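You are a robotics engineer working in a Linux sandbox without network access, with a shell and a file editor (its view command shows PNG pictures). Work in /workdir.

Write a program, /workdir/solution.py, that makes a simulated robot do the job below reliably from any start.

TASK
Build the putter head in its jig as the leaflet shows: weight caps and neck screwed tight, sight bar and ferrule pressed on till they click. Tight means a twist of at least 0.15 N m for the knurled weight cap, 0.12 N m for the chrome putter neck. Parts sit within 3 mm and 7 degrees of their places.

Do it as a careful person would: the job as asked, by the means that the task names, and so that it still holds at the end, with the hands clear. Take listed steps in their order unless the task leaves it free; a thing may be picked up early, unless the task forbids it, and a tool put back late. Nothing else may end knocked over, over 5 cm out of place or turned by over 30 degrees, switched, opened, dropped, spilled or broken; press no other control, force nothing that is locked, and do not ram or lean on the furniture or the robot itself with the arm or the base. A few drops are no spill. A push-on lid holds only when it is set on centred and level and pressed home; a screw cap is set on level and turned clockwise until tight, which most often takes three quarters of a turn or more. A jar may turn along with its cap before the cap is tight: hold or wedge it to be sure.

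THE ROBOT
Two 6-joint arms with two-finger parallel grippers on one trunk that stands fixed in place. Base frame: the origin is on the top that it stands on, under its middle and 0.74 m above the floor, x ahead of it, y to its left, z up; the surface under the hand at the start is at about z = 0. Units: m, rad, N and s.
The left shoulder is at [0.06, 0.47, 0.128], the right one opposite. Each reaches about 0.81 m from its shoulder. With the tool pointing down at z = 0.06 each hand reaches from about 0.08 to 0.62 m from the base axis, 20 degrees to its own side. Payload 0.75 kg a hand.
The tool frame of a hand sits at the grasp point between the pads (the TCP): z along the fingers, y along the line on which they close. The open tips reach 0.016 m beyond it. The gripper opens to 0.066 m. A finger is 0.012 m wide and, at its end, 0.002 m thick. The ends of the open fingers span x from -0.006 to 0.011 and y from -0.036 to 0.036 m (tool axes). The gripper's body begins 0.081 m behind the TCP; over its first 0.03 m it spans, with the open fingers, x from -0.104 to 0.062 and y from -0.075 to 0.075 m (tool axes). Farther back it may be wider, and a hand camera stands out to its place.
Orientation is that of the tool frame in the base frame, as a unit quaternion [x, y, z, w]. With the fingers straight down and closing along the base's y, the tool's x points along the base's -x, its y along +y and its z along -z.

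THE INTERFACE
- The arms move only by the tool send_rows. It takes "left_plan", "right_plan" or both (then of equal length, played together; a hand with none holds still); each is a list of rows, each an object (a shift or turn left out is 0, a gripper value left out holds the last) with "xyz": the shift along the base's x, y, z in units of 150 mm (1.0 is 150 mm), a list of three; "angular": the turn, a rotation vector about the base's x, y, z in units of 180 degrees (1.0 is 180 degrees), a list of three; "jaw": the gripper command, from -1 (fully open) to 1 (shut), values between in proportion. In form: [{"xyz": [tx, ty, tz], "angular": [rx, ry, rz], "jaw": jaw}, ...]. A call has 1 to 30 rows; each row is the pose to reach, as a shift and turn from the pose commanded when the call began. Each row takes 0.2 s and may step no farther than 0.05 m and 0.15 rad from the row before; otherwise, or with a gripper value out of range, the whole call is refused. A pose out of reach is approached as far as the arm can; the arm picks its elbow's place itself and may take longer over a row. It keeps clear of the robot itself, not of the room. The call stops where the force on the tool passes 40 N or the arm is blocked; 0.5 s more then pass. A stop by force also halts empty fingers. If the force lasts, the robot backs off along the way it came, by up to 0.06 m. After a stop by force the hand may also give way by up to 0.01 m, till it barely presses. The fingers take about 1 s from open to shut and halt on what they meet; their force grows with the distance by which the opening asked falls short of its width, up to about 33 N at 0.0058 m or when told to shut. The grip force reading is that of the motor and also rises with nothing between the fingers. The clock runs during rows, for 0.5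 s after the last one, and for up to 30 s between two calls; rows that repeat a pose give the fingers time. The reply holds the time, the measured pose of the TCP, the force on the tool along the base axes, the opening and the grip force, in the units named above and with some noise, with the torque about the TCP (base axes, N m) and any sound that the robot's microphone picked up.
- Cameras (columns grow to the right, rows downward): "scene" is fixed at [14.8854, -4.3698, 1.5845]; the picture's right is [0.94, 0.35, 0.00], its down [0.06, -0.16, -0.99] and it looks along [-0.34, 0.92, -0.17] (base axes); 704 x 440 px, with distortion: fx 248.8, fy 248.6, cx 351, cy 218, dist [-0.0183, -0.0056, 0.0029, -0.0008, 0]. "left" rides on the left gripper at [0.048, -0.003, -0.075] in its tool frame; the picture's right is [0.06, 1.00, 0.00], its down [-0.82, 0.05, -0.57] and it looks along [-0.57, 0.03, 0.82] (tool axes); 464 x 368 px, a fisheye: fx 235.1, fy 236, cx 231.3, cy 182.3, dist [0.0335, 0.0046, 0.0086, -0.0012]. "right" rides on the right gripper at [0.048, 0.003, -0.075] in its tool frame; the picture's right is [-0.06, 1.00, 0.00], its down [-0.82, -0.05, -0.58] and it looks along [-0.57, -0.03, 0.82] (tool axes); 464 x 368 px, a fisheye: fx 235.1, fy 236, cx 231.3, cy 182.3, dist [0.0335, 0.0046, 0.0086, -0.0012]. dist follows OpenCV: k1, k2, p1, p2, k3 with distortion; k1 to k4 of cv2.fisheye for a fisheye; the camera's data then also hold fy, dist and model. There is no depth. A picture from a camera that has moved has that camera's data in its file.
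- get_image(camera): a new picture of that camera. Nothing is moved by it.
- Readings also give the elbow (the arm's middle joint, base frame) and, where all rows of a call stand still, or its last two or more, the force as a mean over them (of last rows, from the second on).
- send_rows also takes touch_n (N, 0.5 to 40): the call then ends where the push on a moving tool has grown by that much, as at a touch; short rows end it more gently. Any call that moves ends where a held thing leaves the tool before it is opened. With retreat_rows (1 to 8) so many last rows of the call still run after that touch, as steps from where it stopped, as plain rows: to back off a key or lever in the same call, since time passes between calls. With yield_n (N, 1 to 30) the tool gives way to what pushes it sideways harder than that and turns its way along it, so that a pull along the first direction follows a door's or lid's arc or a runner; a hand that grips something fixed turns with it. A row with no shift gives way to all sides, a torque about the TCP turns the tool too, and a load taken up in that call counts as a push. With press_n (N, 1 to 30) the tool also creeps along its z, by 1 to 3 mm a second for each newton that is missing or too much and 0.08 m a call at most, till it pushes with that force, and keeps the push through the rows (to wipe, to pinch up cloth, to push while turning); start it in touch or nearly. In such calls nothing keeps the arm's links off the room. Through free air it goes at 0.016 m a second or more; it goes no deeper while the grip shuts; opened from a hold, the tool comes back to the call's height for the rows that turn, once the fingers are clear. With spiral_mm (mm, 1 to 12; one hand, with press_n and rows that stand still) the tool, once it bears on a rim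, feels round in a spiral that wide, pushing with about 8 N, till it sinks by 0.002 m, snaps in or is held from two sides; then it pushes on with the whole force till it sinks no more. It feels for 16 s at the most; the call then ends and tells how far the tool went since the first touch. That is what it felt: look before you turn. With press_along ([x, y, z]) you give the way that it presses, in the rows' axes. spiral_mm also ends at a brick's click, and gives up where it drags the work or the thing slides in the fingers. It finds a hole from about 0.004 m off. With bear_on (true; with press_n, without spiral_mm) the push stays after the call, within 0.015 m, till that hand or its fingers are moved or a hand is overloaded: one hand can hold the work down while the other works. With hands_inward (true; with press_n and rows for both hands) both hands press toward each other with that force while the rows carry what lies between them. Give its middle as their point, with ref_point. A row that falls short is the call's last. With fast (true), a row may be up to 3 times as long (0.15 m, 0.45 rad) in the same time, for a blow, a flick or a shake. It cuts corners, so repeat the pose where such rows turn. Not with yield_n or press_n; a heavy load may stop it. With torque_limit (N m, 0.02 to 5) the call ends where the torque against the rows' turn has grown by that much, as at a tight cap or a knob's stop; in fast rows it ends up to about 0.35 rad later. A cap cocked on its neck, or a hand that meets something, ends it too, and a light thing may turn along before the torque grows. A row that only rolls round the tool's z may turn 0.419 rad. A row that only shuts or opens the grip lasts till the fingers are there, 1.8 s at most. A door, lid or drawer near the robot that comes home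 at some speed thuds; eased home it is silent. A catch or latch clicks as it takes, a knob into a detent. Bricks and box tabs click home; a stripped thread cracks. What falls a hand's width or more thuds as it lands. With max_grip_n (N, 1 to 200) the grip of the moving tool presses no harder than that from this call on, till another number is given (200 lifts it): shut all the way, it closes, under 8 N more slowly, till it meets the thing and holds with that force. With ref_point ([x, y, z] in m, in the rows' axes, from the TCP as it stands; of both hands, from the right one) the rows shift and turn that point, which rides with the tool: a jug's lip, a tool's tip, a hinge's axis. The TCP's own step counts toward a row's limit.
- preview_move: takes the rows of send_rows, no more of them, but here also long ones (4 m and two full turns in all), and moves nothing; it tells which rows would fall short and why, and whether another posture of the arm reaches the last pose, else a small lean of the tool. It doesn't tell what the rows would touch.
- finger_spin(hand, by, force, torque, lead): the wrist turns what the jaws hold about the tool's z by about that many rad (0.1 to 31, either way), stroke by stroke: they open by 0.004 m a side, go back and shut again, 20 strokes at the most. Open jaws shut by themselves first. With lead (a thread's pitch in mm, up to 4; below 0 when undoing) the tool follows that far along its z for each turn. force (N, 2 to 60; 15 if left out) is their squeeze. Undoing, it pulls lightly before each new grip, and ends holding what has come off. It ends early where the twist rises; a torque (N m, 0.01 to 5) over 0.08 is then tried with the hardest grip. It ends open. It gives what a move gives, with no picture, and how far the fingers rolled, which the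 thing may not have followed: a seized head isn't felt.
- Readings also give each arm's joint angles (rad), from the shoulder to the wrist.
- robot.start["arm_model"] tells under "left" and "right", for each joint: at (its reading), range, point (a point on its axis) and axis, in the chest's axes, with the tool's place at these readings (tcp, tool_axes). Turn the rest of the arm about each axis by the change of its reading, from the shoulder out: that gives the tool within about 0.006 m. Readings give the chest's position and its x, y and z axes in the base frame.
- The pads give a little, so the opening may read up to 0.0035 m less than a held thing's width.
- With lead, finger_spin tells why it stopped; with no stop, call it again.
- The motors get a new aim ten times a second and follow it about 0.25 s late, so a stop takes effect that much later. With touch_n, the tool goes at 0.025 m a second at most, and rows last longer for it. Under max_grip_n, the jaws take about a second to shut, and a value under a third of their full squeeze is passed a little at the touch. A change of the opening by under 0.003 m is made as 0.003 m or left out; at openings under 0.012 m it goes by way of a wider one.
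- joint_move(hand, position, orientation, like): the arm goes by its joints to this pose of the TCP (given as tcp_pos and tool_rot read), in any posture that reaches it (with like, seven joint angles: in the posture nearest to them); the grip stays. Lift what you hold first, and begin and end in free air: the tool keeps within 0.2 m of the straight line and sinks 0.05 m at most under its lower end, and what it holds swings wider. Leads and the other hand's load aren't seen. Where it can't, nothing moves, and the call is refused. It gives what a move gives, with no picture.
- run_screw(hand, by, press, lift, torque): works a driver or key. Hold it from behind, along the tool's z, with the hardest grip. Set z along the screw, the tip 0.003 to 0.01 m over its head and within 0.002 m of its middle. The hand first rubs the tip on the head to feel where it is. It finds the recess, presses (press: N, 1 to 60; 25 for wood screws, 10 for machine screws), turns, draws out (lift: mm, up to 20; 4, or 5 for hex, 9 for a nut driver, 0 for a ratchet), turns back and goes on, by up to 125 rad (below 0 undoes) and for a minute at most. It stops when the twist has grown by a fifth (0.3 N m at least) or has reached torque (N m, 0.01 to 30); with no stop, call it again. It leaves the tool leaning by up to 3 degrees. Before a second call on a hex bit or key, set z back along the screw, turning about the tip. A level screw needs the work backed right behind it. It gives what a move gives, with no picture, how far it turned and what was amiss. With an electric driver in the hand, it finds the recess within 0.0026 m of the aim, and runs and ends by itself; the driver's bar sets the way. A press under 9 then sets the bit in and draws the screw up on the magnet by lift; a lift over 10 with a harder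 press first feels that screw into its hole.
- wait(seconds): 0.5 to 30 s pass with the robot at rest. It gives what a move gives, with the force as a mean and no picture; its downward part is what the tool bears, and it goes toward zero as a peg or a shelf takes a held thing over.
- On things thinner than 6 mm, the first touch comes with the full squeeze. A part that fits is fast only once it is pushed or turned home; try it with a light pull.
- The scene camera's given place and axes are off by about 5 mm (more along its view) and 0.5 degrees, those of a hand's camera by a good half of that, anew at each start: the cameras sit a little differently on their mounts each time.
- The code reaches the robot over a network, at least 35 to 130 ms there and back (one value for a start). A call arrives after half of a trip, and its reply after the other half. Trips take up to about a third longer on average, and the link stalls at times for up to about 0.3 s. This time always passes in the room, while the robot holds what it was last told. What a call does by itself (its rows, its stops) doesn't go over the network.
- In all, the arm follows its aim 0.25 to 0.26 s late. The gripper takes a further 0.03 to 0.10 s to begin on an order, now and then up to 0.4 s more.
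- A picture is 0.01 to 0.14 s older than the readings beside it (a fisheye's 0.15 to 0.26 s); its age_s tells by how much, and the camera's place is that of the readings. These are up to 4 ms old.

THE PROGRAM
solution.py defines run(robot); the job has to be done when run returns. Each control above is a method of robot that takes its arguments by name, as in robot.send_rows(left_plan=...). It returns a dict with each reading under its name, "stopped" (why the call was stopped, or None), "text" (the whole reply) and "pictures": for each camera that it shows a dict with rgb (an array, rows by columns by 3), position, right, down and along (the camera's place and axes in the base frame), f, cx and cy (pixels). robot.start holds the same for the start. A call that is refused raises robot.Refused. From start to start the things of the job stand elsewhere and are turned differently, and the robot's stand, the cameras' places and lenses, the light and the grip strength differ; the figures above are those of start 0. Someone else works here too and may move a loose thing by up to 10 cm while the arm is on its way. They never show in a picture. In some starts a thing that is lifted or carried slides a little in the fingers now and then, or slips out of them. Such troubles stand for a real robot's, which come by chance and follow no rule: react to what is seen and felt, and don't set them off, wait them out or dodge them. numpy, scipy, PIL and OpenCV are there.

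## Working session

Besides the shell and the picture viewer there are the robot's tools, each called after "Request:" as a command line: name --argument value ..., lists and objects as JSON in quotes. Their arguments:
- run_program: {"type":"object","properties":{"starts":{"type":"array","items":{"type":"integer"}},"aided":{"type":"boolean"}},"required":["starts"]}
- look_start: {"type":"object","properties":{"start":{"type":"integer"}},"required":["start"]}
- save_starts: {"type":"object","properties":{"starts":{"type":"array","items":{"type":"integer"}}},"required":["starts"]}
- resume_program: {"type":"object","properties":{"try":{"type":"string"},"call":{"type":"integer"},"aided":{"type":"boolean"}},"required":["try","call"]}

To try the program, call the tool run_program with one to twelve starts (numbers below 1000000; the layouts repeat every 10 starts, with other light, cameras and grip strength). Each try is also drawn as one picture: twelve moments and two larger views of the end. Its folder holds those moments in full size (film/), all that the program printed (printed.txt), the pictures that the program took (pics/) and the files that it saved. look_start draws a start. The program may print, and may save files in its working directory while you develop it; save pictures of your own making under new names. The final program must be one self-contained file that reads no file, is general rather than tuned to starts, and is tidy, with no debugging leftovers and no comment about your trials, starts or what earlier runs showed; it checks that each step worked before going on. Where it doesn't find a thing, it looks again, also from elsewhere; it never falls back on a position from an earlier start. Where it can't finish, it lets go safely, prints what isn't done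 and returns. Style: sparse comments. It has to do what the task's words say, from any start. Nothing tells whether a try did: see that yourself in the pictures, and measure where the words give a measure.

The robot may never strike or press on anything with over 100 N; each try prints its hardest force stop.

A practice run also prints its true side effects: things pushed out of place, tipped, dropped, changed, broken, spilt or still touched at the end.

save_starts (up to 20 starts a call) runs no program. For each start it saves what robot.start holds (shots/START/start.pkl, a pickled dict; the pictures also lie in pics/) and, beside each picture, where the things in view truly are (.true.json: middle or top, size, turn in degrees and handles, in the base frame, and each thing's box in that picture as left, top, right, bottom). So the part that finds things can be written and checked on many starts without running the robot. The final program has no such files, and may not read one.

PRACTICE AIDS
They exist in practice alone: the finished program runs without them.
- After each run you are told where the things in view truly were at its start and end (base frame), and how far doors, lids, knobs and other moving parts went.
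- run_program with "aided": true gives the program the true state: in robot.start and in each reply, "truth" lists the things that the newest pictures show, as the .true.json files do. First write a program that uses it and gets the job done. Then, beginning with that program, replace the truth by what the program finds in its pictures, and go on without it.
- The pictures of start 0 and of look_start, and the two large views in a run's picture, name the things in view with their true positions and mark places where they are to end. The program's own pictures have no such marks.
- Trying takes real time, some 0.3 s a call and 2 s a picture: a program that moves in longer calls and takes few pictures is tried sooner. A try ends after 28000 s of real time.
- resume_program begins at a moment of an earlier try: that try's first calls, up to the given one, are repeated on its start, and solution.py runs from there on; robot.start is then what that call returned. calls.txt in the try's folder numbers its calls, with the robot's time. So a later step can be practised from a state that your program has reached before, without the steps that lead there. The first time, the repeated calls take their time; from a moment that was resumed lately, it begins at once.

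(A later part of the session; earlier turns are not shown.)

```bash
cd /workdir && wc -l src/* tools/*.py && cat src/a_geom.py src/b_models.py
```

```text
   236 src/a_geom.py
   104 src/b_models.py
   265 src/c_see.py
   138 src/d_find.py
   322 src/e_arm.py
   312 src/f_cell.py
   296 src/g_job.py
    63 tools/ba.py
    35 tools/base0.py
    10 tools/build.py
    29 tools/calib1.py
    51 tools/calib2.py
    75 tools/calib3.py
    29 tools/calib4.py
     7 tools/crop.py
    41 tools/d_kin_old.py
     6 tools/dev.py
    67 tools/devtail.py
    17 tools/fake.py
    25 tools/jlog.py
    16 tools/mont.py
    49 tools/pmodels.py
    31 tools/snaps.py
     3 tools/stack.py
    24 tools/tfind.py
    19 tools/tlead.py
    17 tools/tparts.py
   127 tools/x1.py
    23 tools/x2.py
   168 tools/x3.py
  2605 total
"""Builds the putter head in its jig, guided by fitting part models to the cameras' pictures."""
import cv2
import numpy as np
from scipy.ndimage import gaussian_filter1d
from scipy.spatial.transform import Rotation

MM = 1e-3
DEG = np.pi / 180
UP = np.array([0.0, 0.0, 1.0])


# ---------------------------------------------------------------- poses

def rot(vec):
    return Rotation.from_rotvec(vec).as_matrix()


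def rotvec(R):
    return Rotation.from_matrix(R).as_rotvec()


def orthogonal(R):
    u, _, v = np.linalg.svd(R)
    return u @ v


def pose(p=(0, 0, 0), R=None):
    T = np.eye(4)
    T[:3, 3] = p
    if R is not None:
        T[:3, :3] = R
    return T


def flat(x, y, z=0.0, yaw=0.0):
    return pose((x, y, z), rot(UP * yaw))


def at_mm(x, y, z=0.0, yaw=0.0):
    return flat(x * MM, y * MM, z * MM, yaw * DEG)


def inv(T):
    return pose(-T[:3, :3].T @ T[:3, 3], T[:3, :3].T)


def apply(T, P):
    return np.asarray(P) @ T[:3, :3].T + T[:3, 3]


def nudged(T, d):
    """T shifted by d[:3] and turned about its own origin by d[3:], in the parent's axes."""
    return pose(T[:3, 3] + d[:3], rot(d[3:]) @ T[:3, :3])


def gap(A, B):
    """The nudge that takes B to A."""
    return np.r_[A[:3, 3] - B[:3, 3], rotvec(A[:3, :3] @ B[:3, :3].T)]


def raised(T, dz):
    return pose(T[:3, 3] + UP * dz, T[:3, :3])


def yaw_of(T):
    return np.arctan2(T[1, 0] - T[0, 1], T[0, 0] + T[1, 1])


def tilt_of(T):
    return np.arccos(np.clip(T[2, 2], -1, 1))


def wrap(a):
    return (a + np.pi) % (2 * np.pi) - np.pi


def norm(v):
    return np.linalg.norm(v, axis=-1)


def unit(v):
    return v / (norm(v)[..., None] + 1e-12)


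# ---------------------------------------------------------------- solids (sizes in mm)

class Prism:
    """A convex solid between two polygons with matching corners."""

    def __init__(self, low, high, colour):
        low, high = np.array(low, float) * MM, np.array(high, float) * MM
        self.colour = self.wall = colour
        corners = np.vstack([low, high])
        self.centre = (corners.min(0) + corners.max(0)) / 2
        self.radius = norm(corners - self.centre).max()
        nxt = np.roll(np.arange(len(low)), -1)
        normals = np.vstack([np.cross(low[nxt] - low + high[nxt] - high, high - low)]
                            + [np.cross(p, p[nxt]).sum(0) for p in (low, high)])
        on_face = np.vstack([low, low[0], high[0]])
        normals = unit(normals * np.sign((normals * (on_face - corners.mean(0))).sum(1))[:, None])
        self.normals, self.offsets = normals, (normals * on_face).sum(1)
        self.starts, self.ends = np.vstack([low, high, low]), np.vstack([low[nxt], high[nxt], high])

    def edges(self, eye):
        return self.starts, self.ends

    def distance(self, P):
        return (P @ self.normals.T - self.offsets).max(-1)

    def hit(self, eye, rays):
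        rate = rays @ self.normals.T
        rate[np.abs(rate) < 1e-9] = 1e-9
        t = (self.offsets - self.normals @ eye) / rate
        enter = np.where(rate < 0, t, -np.inf)
        face = enter.argmax(1)
        near = enter[np.arange(len(t)), face]
        far = np.where(rate > 0, t, np.inf).min(1)
        return np.where((near < far) & (near > 0), near, np.inf), self.normals[face]


class Cylinder:
    """An upright cylinder, or with a top radius a blunt cone."""

    def __init__(self, x, y, r, z0, z1, colour, wall=None, top=None):
        top = r if top is None else top
        self.colour, self.wall = colour, wall or colour
        self.centre = np.array([x, y, (z0 + z1) / 2]) * MM
        self.r, self.half, self.taper = (r + top) / 2 * MM, (z1 - z0) / 2 * MM, (top - r) / (z1 - z0)
        self.radius = np.hypot(max(r, top) * MM, self.half)

    def edges(self, eye):
        e = eye - self.centre
        side = np.arccos(np.clip((self.r + self.taper * e[2]) / max(norm(e[:2]), 1e-9), -1, 1))
        a = np.r_[np.linspace(0, 2 * np.pi, 49), np.arctan2(e[1], e[0]) + np.array([side, -side])]
        ring = np.c_[np.cos(a), np.sin(a), 0 * a]
        low, high = (self.centre + (self.r + self.taper * z) * ring + UP * z for z in (-self.half, self.half))
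        return np.vstack([low[:48], high[:48], low[49:]]), np.vstack([low[1:49], high[1:49], high[49:]])

    def distance(self, P):
        e = P - self.centre
        z = np.clip(e[..., 2], -self.half, self.half)
        return np.maximum(norm(e[..., :2]) - self.r - self.taper * z, np.abs(e[..., 2]) - self.half)

    def hit(self, eye, rays):
        e = eye - self.centre
        dz = np.where(np.abs(rays[:, 2]) < 1e-9, 1e-9, rays[:, 2])
        r, dr = self.r + self.taper * e[2], self.taper * dz
        a = (rays[:, :2] ** 2).sum(1) - dr * dr + 1e-12
        b = rays[:, :2] @ e[:2] - r * dr
        disc = b * b - a * (e[:2] @ e[:2] - r * r)
        root = np.sqrt(np.maximum(disc, 0))
        cap_in, cap_out = (-np.sign(dz) * self.half - e[2]) / dz, (np.sign(dz) * self.half - e[2]) / dz
        wall_in, wall_out = (-b - root) / a, (root - b) / a
        wall_in[(a < 0) & (dr < 0)], wall_out[(a < 0) & (dr > 0)] = -np.inf, np.inf
        near, far = np.maximum(wall_in, cap_in), np.minimum(wall_out, cap_out)
        normal = (e + rays * near[:, None]) * [1 / self.r, 1 / self.r, 0]
        normal[cap_in > wall_in] = -np.sign(dz[cap_in > wall_in, None]) * UP
        return np.where((disc > 0) & (near < far) & (near > 0), near, np.inf), normal


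def slab(outline, z0, z1, colour, top=None):
    top = outline if top is None else top
    return Prism([(x, y, z0) for x, y in outline], [(x, y, z1) for x, y in top], colour)


def rect(x0, x1, y0, y1):
    return [(x0, y0), (x1, y0), (x1, y1), (x0, y1)]


def box(x0, x1, y0, y1, z0, z1, colour):
    return slab(rect(x0, x1, y0, y1), z0, z1, colour)


def tongue(x0, x1, y0, y1, r0, r1):
    """A rectangle whose two corners at y1 are rounded."""
    a = np.linspace(0, np.pi / 2, 6)
    return ([(x0, y0), (x1, y0)] + [(x1 - r1 + r1 * np.cos(t), y1 - r1 + r1 * np.sin(t)) for t in a]
            + [(x0 + r0 - r0 * np.sin(t), y1 - r0 + r0 * np.cos(t)) for t in a])


def mirrored(outline, sign):
    return [(sign * x, y) for x, y in outline]


class Body:
    """Solids with a pose: in the world, or in the frame of its parent."""

    def __init__(self, name, solids, T=None, parent=None):
        self.name, self.solids, self.parent = name, solids, parent
        self.T = np.eye(4) if T is None else T
        self.corners = np.vstack([np.zeros((0, 3))] + [s.edges(UP)[0][::1 if isinstance(s, Prism) else 6] for s in solids])

    def world(self):
        return self.T if self.parent is None else self.parent.world() @ self.T

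    def place(self, T):
        self.T = T if self.parent is None else inv(self.parent.world()) @ T

    def attach(self, parent):
        T = self.world()
        self.parent = parent
        self.place(T)

    def distance(self, P):
        local = apply(inv(self.world()), P)
        return np.min([s.distance(local) for s in self.solids], axis=0)

    def middle(self):
        return apply(self.world(), (self.corners.min(0) + self.corners.max(0)) / 2)

    def rides_on(self, other):
        return self is other or (self.parent is not None and self.parent.rides_on(other))


def cast(bodies, eye, rays):
    """Range, colour, upward part of the normal and body index of what each ray meets first."""
    n = len(rays)
    depth = np.where(rays[:, 2] < -1e-3, -eye[2] / np.minimum(rays[:, 2], -1e-3), 9.0)
    colour, facing, owner = np.tile(np.array(TABLE, float), (n, 1)), np.ones(n), np.full(n, -1)
    for k, body in enumerate(bodies):
        if not body.solids:
            continue
        T = body.world()
        e, d = apply(inv(T), eye), rays @ T[:3, :3]
        to = np.array([s.centre for s in body.solids]) - e
        reach = (to ** 2).sum(1) - np.array([s.radius for s in body.solids]) ** 2
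        close = (to @ d.T) > np.where(reach > 0, np.sqrt(np.abs(reach)), -9)[:, None]
        for solid, row in zip(body.solids, close):
            idx = np.flatnonzero(row)
            if len(idx):
                t, normal = solid.hit(e, d[idx])
                won = t < depth[idx]
                idx = idx[won]
                depth[idx], owner[idx], facing[idx] = t[won], k, normal[won] @ T[2, :3]
                colour[idx] = np.where(normal[won, 2:] == 0, solid.wall, solid.colour)
    return depth, colour, facing, owner


# ---------------------------------------------------------------- the kit (mm; +y is the putter's rear)

TABLE, WOOD, STEEL, BASE = (88, 130, 105), (210, 175, 122), (198, 204, 211), (74, 73, 73)
NYLON, WHITE, BLACK, HOLE = (245, 245, 236), (250, 250, 244), (66, 66, 72), (26, 26, 30)
BLUE, ORANGE, RED, DARK_RED = (52, 110, 205), (238, 128, 48), (205, 45, 45), (105, 14, 18)
BRASS, GREY, FINGER, JET = (138, 106, 40), (122, 120, 120), (40, 43, 42), (36, 34, 36)
MIRROR = (-1, -1, -1)
VAGUE = ("leaflet", "knuckle")
ROUND = ("brass ring", "red ring", "weight cap", "neck", "ferrule")
GLOSSY = (*ROUND, "face insert")

JIG_TOP, BAR_TOP, WING_TOP, PLATE_THICK = 14.0, 20.0, 4.0, 5.2
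STUD_X, STUD_Y, STUD_TOP = 39.0, 32.1, 27.0
PIN_X, PIN_Y, PIN_TOP, NECK_STUD_TOP = 45.0, -34.0, 27.0, 35.0
POCKET_Y, SLOT_Y = -34.6, -45.85
NECK_SHOULDER, NECK_TOP = 42.6, 62.0


def jig_solids():
    solids = [box(-98.6, 98.6, -78, 78, 0, 3, BASE), box(-79.85, 79.85, -74.75, 74.75, 3, 13.6, STEEL)]
    blocks = [(rect(37, 53.1, -54.5, -45), rect(37, 53.1, -54.5, -48.5)), (rect(31, 47.1, 54.9, 64.8), rect(31, 47.1, 58.6, 64.8))]
    blocks += [(rect(56.6, 65.7, y - 8.1, y + 8.1), rect(59.4, 65.7, y - 8.1, y + 8.1)) for y in (-29.9, 25)]
    for s in (1, -1):
        for foot, top in blocks:
            foot, top = mirrored(foot, s), mirrored(top, s)
            solids += [slab(foot, 13.6, 19.5, NYLON), slab(foot, 19.5, 22.8, NYLON, top)]
        solids.append(Cylinder(s * 14.8, 35, 3.8, 13.6, 19.6, NYLON))
    return solids


def frame_solids():
    slot, pocket, top = (SLOT_Y - 2.45, SLOT_Y + 2.45), (POCKET_Y - 5.5, POCKET_Y + 5.5), BAR_TOP + 0.4
    solids = [box(-33.7, 33.7, slot[1], pocket[0], 0, top, BLACK), box(-33.7, 33.7, pocket[1], -25.3, 0, top, BLACK),
              box(-33.7, 33.7, -50, slot[1], 0, 3, BLACK), box(-22, 22, -25.3, 3, 0, WING_TOP, BLACK),
              box(-6.7, 6.7, -25.3, 42.5, 0, BAR_TOP - 0.15, BLACK), box(-20.7, 20.7, *pocket, 0, BAR_TOP - 0.3, HOLE)]
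    for s in (1, -1):
        solids += [slab(mirrored(outline, s), 0, top, BLACK) for outline in (
            rect(33.7, 56, -50, -25.3), rect(29.3, 33.7, -50, slot[0]), rect(20.7, 33.7, *pocket))]
        solids += [slab(mirrored(tongue(22, 56, -25.3, 50, 13, 13), s), 0, WING_TOP, BLACK),
                   Cylinder(s * STUD_X, STUD_Y, 3, WING_TOP, STUD_TOP - 0.9, GREY),
                   Cylinder(s * PIN_X, PIN_Y, 3, BAR_TOP, (NECK_STUD_TOP if s > 0 else PIN_TOP) - 0.9, GREY)]
    return solids


def plate_solids():
    solids = [box(-56, 56, -9, 9, 0, PLATE_THICK, WHITE), slab(tongue(-17, 17, 9, 79, 8, 8), 0, PLATE_THICK, WHITE)]
    for s in (1, -1):
        solids += [Cylinder(s * PIN_X, 0, 3.45, 1, PLATE_THICK + 0.05, (110, 100, 85)),
                   box(s * 7 - 1.8, s * 7 + 1.8, 17, 72.5, PLATE_THICK, 8.4, WHITE)]
    return solids


def ring_solids(colour):
    return [Cylinder(0, 0, 12.8, 0, 8, colour, MIRROR)]


def cap_solids():
    return [Cylinder(0, 0, 11.9, 0, 10.8, GREY, MIRROR, 11.5)]


def neck_solids():
    return [Cylinder(0, 0, 8.6, 0, 12.5, MIRROR), Cylinder(0, 0, 8, 12.5, NECK_SHOULDER, (75, 75, 78), MIRROR, 6.1),
            Cylinder(0, 0, 3.95, NECK_SHOULDER, NECK_TOP - 0.5, (85, 85, 88), MIRROR)]


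def finger_solids(s):
    def section(x0, x1, y0, y1, z):
        return [(x, s * y, z) for x, y in rect(x0, x1, y0, y1)]
    finger = [Prism(section(-2.2, 7.7, 0, 1.7, 16.15), section(-18.8, 17, 4.5, 21.4, -30), FINGER)]
    knuckle = [Prism(section(-27, 16, 4, 28, -30), section(-45, 16, 8, 50, -72), FINGER),
               box(10, 27.5, *sorted((6 * s, 30 * s)), -66, -41, FINGER)]
    return finger, knuckle


class Kit:
    """Everything on the table, each part where the kit holds it."""

    def __init__(self):
        self.jig = Body("jig", jig_solids())
        self.frame = Body("frame", frame_solids())
        self.board = Body("peg board", [box(-115, 115, -87.5, 87.5, 0, 8, WOOD)]
                          + [Cylinder(x, y, 2.5, 8, 15, WOOD) for x in (-90, -30, 30, 90) for y in (-57.5, 2.5)])
        self.rest = Body("plate rest", [box(-50, 50, -95, 95, 0, 8, WOOD), box(-42.4, 42.4, -84, -66, 8, 16, WOOD)])
        self.leaflet = Body("leaflet", [slab(rect(-210, 210, -97, 97), 0, 265, WHITE, rect(-210, 210, 43, 47))])

        def on_board(name, solids, x, y, yaw=0):
            return Body(name, solids, at_mm(x, y, 8, yaw), self.board)
        self.brass = [on_board("brass ring", ring_solids(BRASS), x, -57.5) for x in (-30, -90)]
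        self.red = [on_board("red ring", ring_solids(DARK_RED), x, -57.5) for x in (90, 30)]
        self.caps = [on_board("weight cap", cap_solids(), x, 2.5) for x in (-90, -30)]
        self.neck = on_board("neck", neck_solids(), 30, 2.5)
        self.ferrule = on_board("ferrule", [Cylinder(0, 0, 6.6, 0, 15, JET, MIRROR)], 90, 2.5)
        self.damper = on_board("damper", [box(-19.9, 19.9, -4.8, 4.8, 0, 14, BLUE)], -55, 62.5)
        self.bar = on_board("sight bar", [box(-4.9, 4.9, -26.7, 26.7, 0, 10.1, RED), box(-1.2, 1.2, -25, 25, 9, 10.2, WHITE)], 50, 62.5, 90)
        self.insert = Body("face insert", [box(-32.9, 32.9, -1.85, 1.85, 0, 23, ORANGE)], at_mm(0, -75, 8), self.rest)
        self.plate = Body("crown plate", plate_solids(), at_mm(0, -25, 16.3), self.rest)
        self.stands = [self.jig, self.frame, self.board, self.rest]
        self.bodies = self.stands + [*self.brass, *self.red, *self.caps, self.neck, self.ferrule, self.damper, self.bar,
                                     self.insert, self.plate]

    def family(self, body):
        return [b for b in self.bodies if b.rides_on(body)]
```

```bash
cd /workdir && cat src/c_see.py src/d_find.py
```

```text
# ---------------------------------------------------------------- pictures

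def camera_pose(pic):
    return pose(pic["position"], orthogonal(np.c_[pic["right"], pic["down"], pic["along"]]))


class View:
    """A picture, with its camera as a body."""

    def __init__(self, pic, camera):
        self.camera = camera
        self.rgb = pic["rgb"].astype(np.float32)
        self.size = np.array(self.rgb.shape[1::-1])
        self.f = np.array([pic["f"], pic.get("fy", pic["f"])])
        self.c = np.array([pic["cx"], pic["cy"]])
        self.dist = np.array(pic.get("dist", np.zeros(5)), float)
        self.fisheye = pic.get("model") == "fisheye"
        r, g, b = self.rgb[::3, ::3].reshape(-1, 3).T
        green = (g > 1.15 * r) & (g > 1.05 * b) & (g > 50)
        self.gain = np.ones(3)
        if green.sum() > 200:
            seen = np.array([np.median(c[green]) for c in (r, g, b)]) / TABLE
            self.gain = seen[1] * (seen / seen[1]) ** 0.5

    def bent(self, angle):
        k, a2 = self.dist, angle * angle
        return angle * (1 + a2 * (k[0] + a2 * (k[1] + a2 * (k[2] + a2 * k[3]))))

    def distorted(self, xy):
        k1, k2, p1, p2, k3 = self.dist
        x, y = xy[..., 0], xy[..., 1]
        r2 = np.minimum(x * x + y * y, 4.0)
        radial = 1 + r2 * (k1 + r2 * (k2 + r2 * k3))
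        return np.stack([x * radial + 2 * p1 * x * y + p2 * (r2 + 2 * x * x),
                         y * radial + p1 * (r2 + 2 * y * y) + 2 * p2 * x * y], -1)

    def project(self, P):
        Q = apply(inv(self.camera.world()), P)
        if self.fisheye:
            r = norm(Q[..., :2]) + 1e-12
            xy = Q[..., :2] * (self.bent(np.minimum(np.arctan2(r, Q[..., 2]), 1.7)) / r)[..., None]
        else:
            xy = self.distorted(Q[..., :2] / np.maximum(Q[..., 2:], 1e-3))
        return xy * self.f + self.c

    def rays(self, uv):
        xy = (uv - self.c) / self.f
        if self.fisheye:
            r = norm(xy) + 1e-12
            angle = r.copy()
            for _ in range(6):
                angle *= r / self.bent(angle)
            d = np.c_[xy * (np.sin(angle) / r)[:, None], np.cos(angle)]
        else:
            plain = xy.copy()
            for _ in range(6):
                plain += xy - self.distorted(plain)
            d = unit(np.c_[plain, np.ones(len(xy))])
        return d @ self.camera.world()[:3, :3].T

    def eye(self):
        return self.camera.world()[:3, 3]

    def inside(self, uv, margin=5):
        ok = ((uv > margin) & (uv < self.size - 1 - margin)).all(-1)
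        return ok & (norm(uv - self.c) < 1.12 * self.f[0] - margin) if self.fisheye else ok

    def sample(self, uv, image=None):
        image = self.rgb if image is None else image
        return cv2.remap(image, uv.astype(np.float32), None, cv2.INTER_LINEAR, borderMode=cv2.BORDER_REPLICATE)

    def predict(self, bodies, uv):
        _, colour, facing, owner = cast(bodies, self.eye(), self.rays(uv))
        return colour * (SIDE_SHADE + (1 - SIDE_SHADE) * np.maximum(facing, 0))[:, None], owner


SIDE_SHADE = 0.68
TAPS = np.arange(-3.75, 4, 0.5)
WINDOW = np.exp(-0.5 * (TAPS / 2.0) ** 2)
WINDOW /= WINDOW.sum()
ANY_STEP = np.tanh(TAPS / 0.9) * WINDOW / np.sqrt(np.tanh(TAPS / 0.9) ** 2 @ WINDOW)


class Edges:
    """Points on the visible edges of some bodies, each with the colours expected across it."""

    def __init__(self, view, scene, bodies, spacing=3.0, most=450):
        self.view, self.bodies = view, bodies
        eye = view.eye()
        found = [self.points(body, scene, eye, spacing, most) for body in bodies]
        self.which = np.concatenate([np.full(len(f[0]), k) for k, f in enumerate(found)])
        self.local, self.along, self.solid = (np.concatenate([f[i] for f in found]) for i in range(3))
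        uv, self.normal = self.pixels()
        taps = (uv[:, None] + TAPS[:, None] * self.normal[:, None]).reshape(-1, 2)
        colours, owner = view.predict(scene, taps)
        colours, owner = colours.reshape(-1, len(TAPS), 3), owner.reshape(-1, len(TAPS))
        mid = len(TAPS) // 2
        keep = norm(colours[:, mid] - colours[:, mid - 1]) > 8
        keep &= ~np.isin(owner, [k for k, b in enumerate(scene) if b.name in VAGUE]).any(1)
        self.shiny = (colours[:, mid - 2:mid + 2, 0] < 0).any(1)
        self.colours = gaussian_filter1d(np.where(colours < 0, GREY, colours), 1.6, axis=1, mode="nearest")
        for name in ("which", "local", "along", "solid", "normal", "colours", "shiny"):
            setattr(self, name, getattr(self, name)[keep])

    def points(self, body, scene, eye, spacing, most):
        T = body.world()
        lines = [s.edges(apply(inv(T), eye)) for s in body.solids]
        a, b = np.vstack([l[0] for l in lines]), np.vstack([l[1] for l in lines])
        solid = np.concatenate([np.full(len(l[0]), k) for k, l in enumerate(lines)])
        marks = np.linspace(0, 1, 5)[:, None, None]
        length = norm(np.diff(self.view.project(apply(T, a + marks * (b - a))), axis=0)).sum(0)
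        ends = np.cumsum(length)
        run = np.arange(spacing / 2, ends[-1], spacing)
        line = np.searchsorted(ends, run)
        local = b[line] + (a - b)[line] * ((ends[line] - run) / length[line])[:, None]
        P = apply(T, local)
        keep = np.flatnonzero(self.view.inside(self.view.project(P)))
        to = P[keep] - eye
        keep = keep[cast(scene, eye, unit(to))[0] > norm(to) - 0.3 * MM]
        if len(keep) > most:
            keep = keep[np.linspace(0, len(keep) - 1, most).astype(int)]
        return local[keep], unit(b - a)[line[keep]], solid[line[keep]]

    def world(self, local=None):
        local = self.local if local is None else local
        P = np.empty_like(local)
        for k, body in enumerate(self.bodies):
            P[self.which == k] = apply(body.world(), local[self.which == k])
        return P

    def pixels(self):
        uv = self.view.project(self.world())
        t = unit(self.view.project(self.world(self.local + 1e-5 * self.along)) - uv)
        return uv, np.c_[-t[:, 1], t[:, 0]]

    def match(self, reach):
        """How well each edge's colours fit the picture at each shift along its normal."""
        self.uv, _ = self.pixels()
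        self.shifts = np.arange(-reach, reach + 0.25, 0.5)
        offsets = np.arange(TAPS[0] - reach, TAPS[-1] + reach + 0.25, 0.5)
        seen = self.view.sample(self.uv[:, None] + offsets[:, None] * self.normal[:, None])
        seen = np.lib.stride_tricks.sliding_window_view(seen, len(TAPS), axis=1)
        want = np.minimum(self.colours * self.view.gain, 252).transpose(0, 2, 1)
        want_mean, seen_mean = want @ WINDOW, seen @ WINDOW
        want = want - want_mean[..., None]
        want_power = (want ** 2 @ WINDOW).sum(-1)[:, None] + 1.0
        seen_power = ((seen ** 2) @ WINDOW - seen_mean ** 2).sum(-1)
        common = np.maximum(np.einsum("nsck,nck->ns", seen, want * WINDOW), 0)
        self.shape = common ** 2 / (want_power * (seen_power + 12.0))
        strength = np.log(np.maximum(common / want_power, 1e-3))
        tone = np.log(seen_mean + 25) - np.log(want_mean + 25)[:, None]
        bright = tone.mean(-1)
        hue = norm(tone - bright[..., None])
        odd = (strength / 1.1) ** 2 + (bright / np.where(bright < 0, 0.55, 0.35)) ** 2 + (hue / 0.25) ** 2
        self.score = self.shape ** 2 * np.exp(-0.5 * odd)
        self.weight = np.minimum(1.0, 0.25 + np.sqrt(want_power[:, 0]) / 40)
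        wild = self.shiny | np.array([b.name in GLOSSY for b in self.bodies])[self.which]
        self.shape[wild] = ((seen[wild] @ ANY_STEP) ** 2).sum(-1) / (seen_power[wild] + 40.0)
        self.score[wild], self.weight[wild] = 0.8 * self.shape[wild] ** 2, 0.7

    def peaks(self, expected, spread):
        """The shift of the best match near the expected one, and its score."""
        rows = np.arange(len(self.score))
        inner = self.score[:, 1:-1]
        top = (inner >= self.score[:, :-2]) & (inner >= self.score[:, 2:])
        near = np.exp(-0.5 * ((self.shifts[1:-1] - expected[:, None]) / spread) ** 2)
        j = (inner * top * near).argmax(1) + 1
        lo, mid, hi = (self.shape[rows, j + k] for k in (-1, 0, 1))
        fine = np.clip(0.5 * (hi - lo) / np.maximum(2 * mid - lo - hi, 1e-6), -1, 1)
        return self.shifts[j] + 0.5 * fine, self.score[rows, j] * top[rows, j - 1]

    def riding(self, mover):
        """For each edge: 1 where it moves with the mover, -1 where the camera does, else 0."""
        return (np.array([b.rides_on(mover) for b in self.bodies], float) - self.view.camera.rides_on(mover))[self.which]

    def slopes(self, mover):
        """Pixels along each normal for a nudge of the mover, in its parent's axes."""
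        P = self.world()
        uv = self.view.project(P)
        g = np.stack([((self.view.project(P + 1e-6 * e) - uv) * self.normal).sum(1) for e in np.eye(3)], 1) / 1e-6
        axes = np.eye(3) if mover.parent is None else mover.parent.world()[:3, :3]
        return np.c_[g @ axes, np.cross(P - mover.world()[:3, 3], g) @ axes] * self.riding(mover)[:, None]

    def agreement(self):
        """The share of the edges that the picture shows in their places."""
        self.match(2)
        shift, score = self.peaks(np.zeros(len(self.uv)), 1.0)
        return self.weight @ (np.minimum(1, score / 0.4) * np.exp(-0.5 * (shift / 0.9) ** 2)) / (self.weight.sum() + 3)


def sigma(x=0, y=0, z=0, rx=0, ry=0, rz=0):
    """The covariance of a nudge, from deviations in mm and degrees."""
    return np.diag((np.array([x * MM, y * MM, z * MM, rx * DEG, ry * DEG, rz * DEG]) + 1e-6) ** 2)


class Match:
    """A body's fitted pose, the share of edges that agree with it, and the covariance left."""

    def __init__(self, T, share, spread):
        self.T, self.share, self.spread = T, share, spread


def fit(view, scene, bodies, mover, spread, start=None, reaches=(4, 2, 2)):
    """The pose of the mover, near its present one, at which the bodies' edges best match the picture."""
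    home, stiffness = mover.T, np.linalg.inv(spread)
    mover.T = home if start is None else start
    for reach in reaches:
        edges = Edges(view, scene, bodies, 3.0 if reach < 4 else 4.0)
        if len(edges.local) < 5:
            mover.T = home
            return Match(home, 0.0, spread)
        edges.match(reach + 1)
        J, drift, x = edges.slopes(mover), gap(mover.T, home), np.zeros(6)
        for width in np.geomspace(reach, max(0.6, reach / 5), 7):
            shift, score = edges.peaks(J @ x, 1.5 * width)
            w = edges.weight * score / (1 + ((shift - J @ x) / width) ** 2) ** 2 / max(0.7, width) ** 2
            left = np.linalg.inv((J.T * w) @ J + stiffness)
            x = left @ (J.T @ (w * shift) - stiffness @ drift)
        mover.T = nudged(mover.T, x)
    match, mover.T = Match(mover.T, edges.agreement(), left), home
    return match


def slide_search(view, scene, bodies, mover, nudges, keep=1):
    """The poses of the mover, out of the given nudges, at which the bodies' edges best meet the picture."""
    edges = Edges(view, scene, bodies, 4.0, 160)
    if len(edges.local) < 5:
        return []
    want = np.log(np.minimum(edges.colours[:, [2, -3]] * view.gain, 252) + 25)
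    step = want[:, 1] - want[:, 0]
    image = np.log(cv2.GaussianBlur(view.rgb, (0, 0), 1.2) + 25)
    axes = np.eye(3) if mover.parent is None else mover.parent.world()[:3, :3]
    P, pivot, sign = edges.world(), mover.world()[:3, 3], edges.riding(mover)[:, None]
    scores = []
    for chunk in np.array_split(nudges, len(nudges) // 400 + 1):
        turn, shift = rot(chunk[:, 3:] @ axes.T), chunk[:, :3] @ axes.T
        ahead = (P - pivot) @ turn.transpose(0, 2, 1) + pivot + shift[:, None]
        back = (P - pivot - shift[:, None]) @ turn + pivot
        uv = view.project(np.where(sign > 0, ahead, np.where(sign < 0, back, P)))
        a, b = (view.sample(uv + s * edges.normal, image) for s in (-2.5, 2.5))
        contrast = np.clip(((b - a) * step).sum(-1) / ((step ** 2).sum(-1) + 0.02), 0, 1)
        wrong = ((a - want[:, 0]) ** 2 + (b - want[:, 1]) ** 2).sum(-1)
        score = np.where(edges.shiny, 0.5 * np.minimum(1, norm(b - a) / 0.4), contrast * np.exp(-wrong))
        scores.append((score * view.inside(uv, 2)).sum(1))
    scores, best = np.concatenate(scores), []
    for _ in range(keep):
        k = scores.argmax()
        best.append(nudged(mover.T, nudges[k]))
        scores[(np.abs(nudges - nudges[k]) <= 0.16 * np.ptp(nudges, axis=0)).all(1)] = -1
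    return best


def best_fit(view, scene, bodies, mover, spread, nudges, reaches=(4, 2, 2), loyalty=0.08):
    """The fit from the mover's present pose, unless one from among the nudges is clearly better."""
    near = fit(view, scene, bodies, mover, spread, None, reaches)
    far = [fit(view, scene, bodies, mover, spread, T, reaches) for T in slide_search(view, scene, bodies, mover, nudges, 2)]
    return max([near] + far, key=lambda m: m.share + loyalty * (m is near))


def grid(x=0, y=0, z=0, rx=0, ry=0, rz=0):
    """All nudges from spans (half width, step) in mm and degrees."""
    spans = [np.arange(-s[0], s[0] + 1e-6, s[1]) if s else np.zeros(1) for s in (x, y, z, rx, ry, rz)]
    return np.stack(np.meshgrid(*spans), -1).reshape(-1, 6) * [MM, MM, MM, DEG, DEG, DEG]


# ---------------------------------------------------------------- finding things anywhere

def tones(rgb):
    """Brightness and two hues, scaled so that 1 is a telling difference."""
    r, g, b = np.moveaxis(np.log(np.asarray(rgb, np.float32) + 20), -1, 0)
    return np.stack([(r + g + b) / 3 / 0.4, (r - g) / 0.16, (b - g) / 0.2], -1)


def alike(a, b):
    return np.exp(-0.5 * ((a - b) ** 2).sum(-1)).astype(np.float32)


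class Plan:
    """A picture redrawn as seen from straight above, true to scale at one height."""

    def __init__(self, view, hiders, centre, half, step, z=0.0, known=None):
        self.view, self.step, self.z = view, step, z
        self.corner = np.asarray(centre[:2]) - half
        n = np.round(2 * np.broadcast_to(half, 2) / step).astype(int)
        x, y = np.meshgrid(self.corner[0] + step * np.arange(n[0]), self.corner[1] + step * np.arange(n[1]))
        P = np.stack([x, y, np.full_like(x, z)], -1)
        uv = view.project(P)
        ahead = unit(P - view.eye()) @ view.camera.world()[:3, 2]
        self.seen = view.inside(uv, 2) & (ahead > (0.2 if view.fisheye else 0.5))
        self.seen[self.seen] = cast(hiders, view.eye(), unit(P[self.seen] - view.eye()))[3] < 0
        blur = max(0.5, 0.4 * step * view.f[0] / max(view.eye()[2] - z, 0.05))
        self.tones = tones(view.sample(uv, cv2.GaussianBlur(view.rgb, (0, 0), blur)) / view.gain)
        self.odd = self.seen.astype(np.float32)
        if known:
            expected = view.predict(known, uv[self.seen])[0]
            self.odd[self.seen] = (1 - alike(self.tones[self.seen], tones(np.abs(expected)))) * (expected[:, 0] > 0)
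            self.odd = cv2.morphologyEx(self.odd, cv2.MORPH_OPEN, np.ones((3, 3)))

    def like(self, colour):
        return self.odd if colour == MIRROR else alike(self.tones, tones(colour)) * (0.2 * self.seen + 0.8 * self.odd)

    def green(self):
        bright, red, blue = np.moveaxis(self.tones - tones(TABLE), -1, 0)
        return self.seen & (np.abs(red) < 1.2) & (np.abs(blue) < 1.2) & (np.abs(bright) < 1.5)

    def pick(self, image, P):
        uv = ((P[..., :2] - self.corner) / self.step).astype(np.float32)
        return cv2.remap(image.astype(np.float32), uv, None, cv2.INTER_LINEAR)


def stencil(bodies, step):
    """Masks by colour of some bodies seen from above, about the first one's origin; None is their surround."""
    origin = bodies[0].world()[:3, 3] * [1, 1, 0]
    reach = max(norm(apply(b.world(), b.corners)[:, :2] - origin[:2]).max() for b in bodies)
    rim = max(2, round(0.15 * reach / step))
    n = int(reach / step) + rim + 1
    x, y = np.meshgrid(*2 * [np.arange(-n, n + 1) * step])
    _, colour, _, owner = cast(bodies, origin + 3 * UP, unit(np.c_[x.ravel(), y.ravel(), np.full(x.size, -3.0)]))
    body = (owner >= 0).reshape(x.shape)
    masks = {None: (cv2.dilate(body.astype(np.uint8), np.ones((2 * rim + 1,) * 2)) > 0) & ~body}
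    for c in np.unique(colour[owner >= 0], axis=0):
        mask = (colour == c).all(1).reshape(x.shape) & body
        if mask.sum() > 0.015 * body.sum():
            masks[tuple(c)] = mask
    return {c: m.astype(np.float32) / m.sum() ** 0.5 for c, m in masks.items()}


def sightings(plan, bodies, turns, count):
    """The likeliest poses of the first body, turned about the vertical and slid from where it is."""
    masks = stencil(bodies, plan.step)
    maps = {c: plan.like(c) for c in masks if c}
    main = max(maps, key=lambda c: masks[c].sum())
    maps[None] = (plan.seen * (1 - np.clip(2 * maps[main], 0, 1))).astype(np.float32)
    size = len(masks[None])
    scores = []
    for turn in turns:
        M = cv2.getRotationMatrix2D((size // 2, size // 2), -turn / DEG, 1)
        shares = {c: cv2.filter2D(maps[c] + np.float32(0.2) * ~plan.seen, -1, cv2.warpAffine(m, M, m.shape), borderType=0) / m.sum()
                  for c, m in masks.items()}
        scores.append(sum(masks[c].sum() * np.log(np.maximum(share, 0) + 0.1) for c, share in shares.items()))
    scores, home, found = np.array(scores), bodies[0].world(), []
    for _ in range(count):
        k, row, col = np.unravel_index(scores.argmax(), scores.shape)
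        found.append(pose(np.r_[plan.corner + plan.step * np.array([col, row]), home[2, 3]], rot(UP * turns[k]) @ home[:3, :3]))
        near = size // 5 + 1
        scores[np.abs(wrap(turns - turns[k])) < 0.6, max(0, row - near):row + near, max(0, col - near):col + near] = -np.inf
    return found


def leaflet_pose(plans, work):
    """Where a tent of the leaflet's size, facing the work, best covers the paper seen on the green table."""
    maps = []
    for plan in plans:
        green = cv2.morphologyEx(plan.green().astype(np.uint8), cv2.MORPH_OPEN, np.ones((5, 5)))
        if green.sum() < 500:
            continue
        table = cv2.fillConvexPoly(np.zeros_like(green), cv2.convexHull(cv2.findNonZero(green)), 1)
        bright, red, blue = np.moveaxis(plan.tones - tones((190, 186, 175)), -1, 0)
        paper = plan.seen & (table > 0) & (bright > -1.8) & (np.abs(red) < 0.9) & (np.abs(blue) < 0.9)
        maps.append((plan, cv2.GaussianBlur(paper - 1.5 * plan.green(), (0, 0), 1.5)))

    def scores(places, n):
        u, v = (a.ravel() for a in np.meshgrid((np.arange(2 * n) + 0.5) / n - 1, (np.arange(n) + 0.5) / n))
        P = np.vstack([np.c_[0.21 * u, s * 0.097 * (1 - v), 0 * v] for s in (1, -1)]
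                      + [np.c_[0 * u + s * 0.21, 0.097 * u * (1 - v), 0 * v] for s in (1, -1)])
        P += np.outer(np.tile(v, 4), [0, 0.045, 0.265])
        area = np.vstack([np.outer(0 * u + 0.42, [0, s * 0.265, 0.097 - s * 0.045]) for s in (1, -1)]
                         + [np.outer(0.194 * (1 - v), [s * 0.265, 0, 0]) for s in (1, -1)]) / len(u)
        turn = rot(UP * places[:, 2:]).transpose(0, 2, 1)
        P, area = P @ turn + np.c_[places[:, :2], 0 * places[:, 0]][:, None], area @ turn
        total = 0
        for plan, image in maps:
            to = P - plan.view.eye()
            ground = plan.view.eye() + to * (plan.view.eye()[2] / np.maximum(-to[..., 2:], 1e-3))
            total = total + (plan.pick(image, ground) * np.maximum(-(area * to).sum(-1), 0) / norm(to) ** 3).sum(1)
        return total

    if not maps:
        return None, 0.0
    best = np.array([0.35, 0.0, 0.0])
    for n, spans in ((4, ((400, 25), (550, 50), (90, 10))), (8, ((40, 8), (64, 16), (10, 2.5))), (14, ((9, 3), (16, 4), (3, 1)))):
        places = best + grid(x=spans[0], y=spans[1], rz=spans[2])[:, [0, 1, 5]]
        behind = np.sin(places[:, 2]) * (work[0] - places[:, 0]) < np.cos(places[:, 2]) * (work[1] - places[:, 1])
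        places[behind, 2] += np.pi
        score = np.concatenate([scores(chunk, n) for chunk in np.array_split(places, len(places) // 500 + 1)])
        best = places[score.argmax()]
    return flat(best[0], best[1], 0, best[2]), score.max()


def presence(view, scene, body):
    """The share of a body's pixels that look more like it than like the scene without it."""
    uv = view.project(apply(body.world(), body.corners))
    uv = np.stack(np.meshgrid(*np.linspace(uv.min(0), uv.max(0), 40).T), -1).reshape(-1, 2)
    colour, owner = view.predict([body] + scene, uv)
    mine = (owner == 0) & view.inside(uv, 1)
    if mine.sum() < 20:
        return 0.0
    seen, behind = tones(view.sample(uv[mine][None])[0] / view.gain), view.predict(scene, uv[mine])[0]
    absent = np.where(behind[:, 0] < 0, 1.5, norm(seen - tones(np.abs(behind))))
    there = np.where(colour[mine, 0] < 0, 1.0, np.minimum(norm(seen - tones(np.abs(colour[mine]))), 5))
    return np.mean(1 / (1 + np.exp(np.clip(2 * (there - np.minimum(absent, 4.5)), -9, 9))))
```

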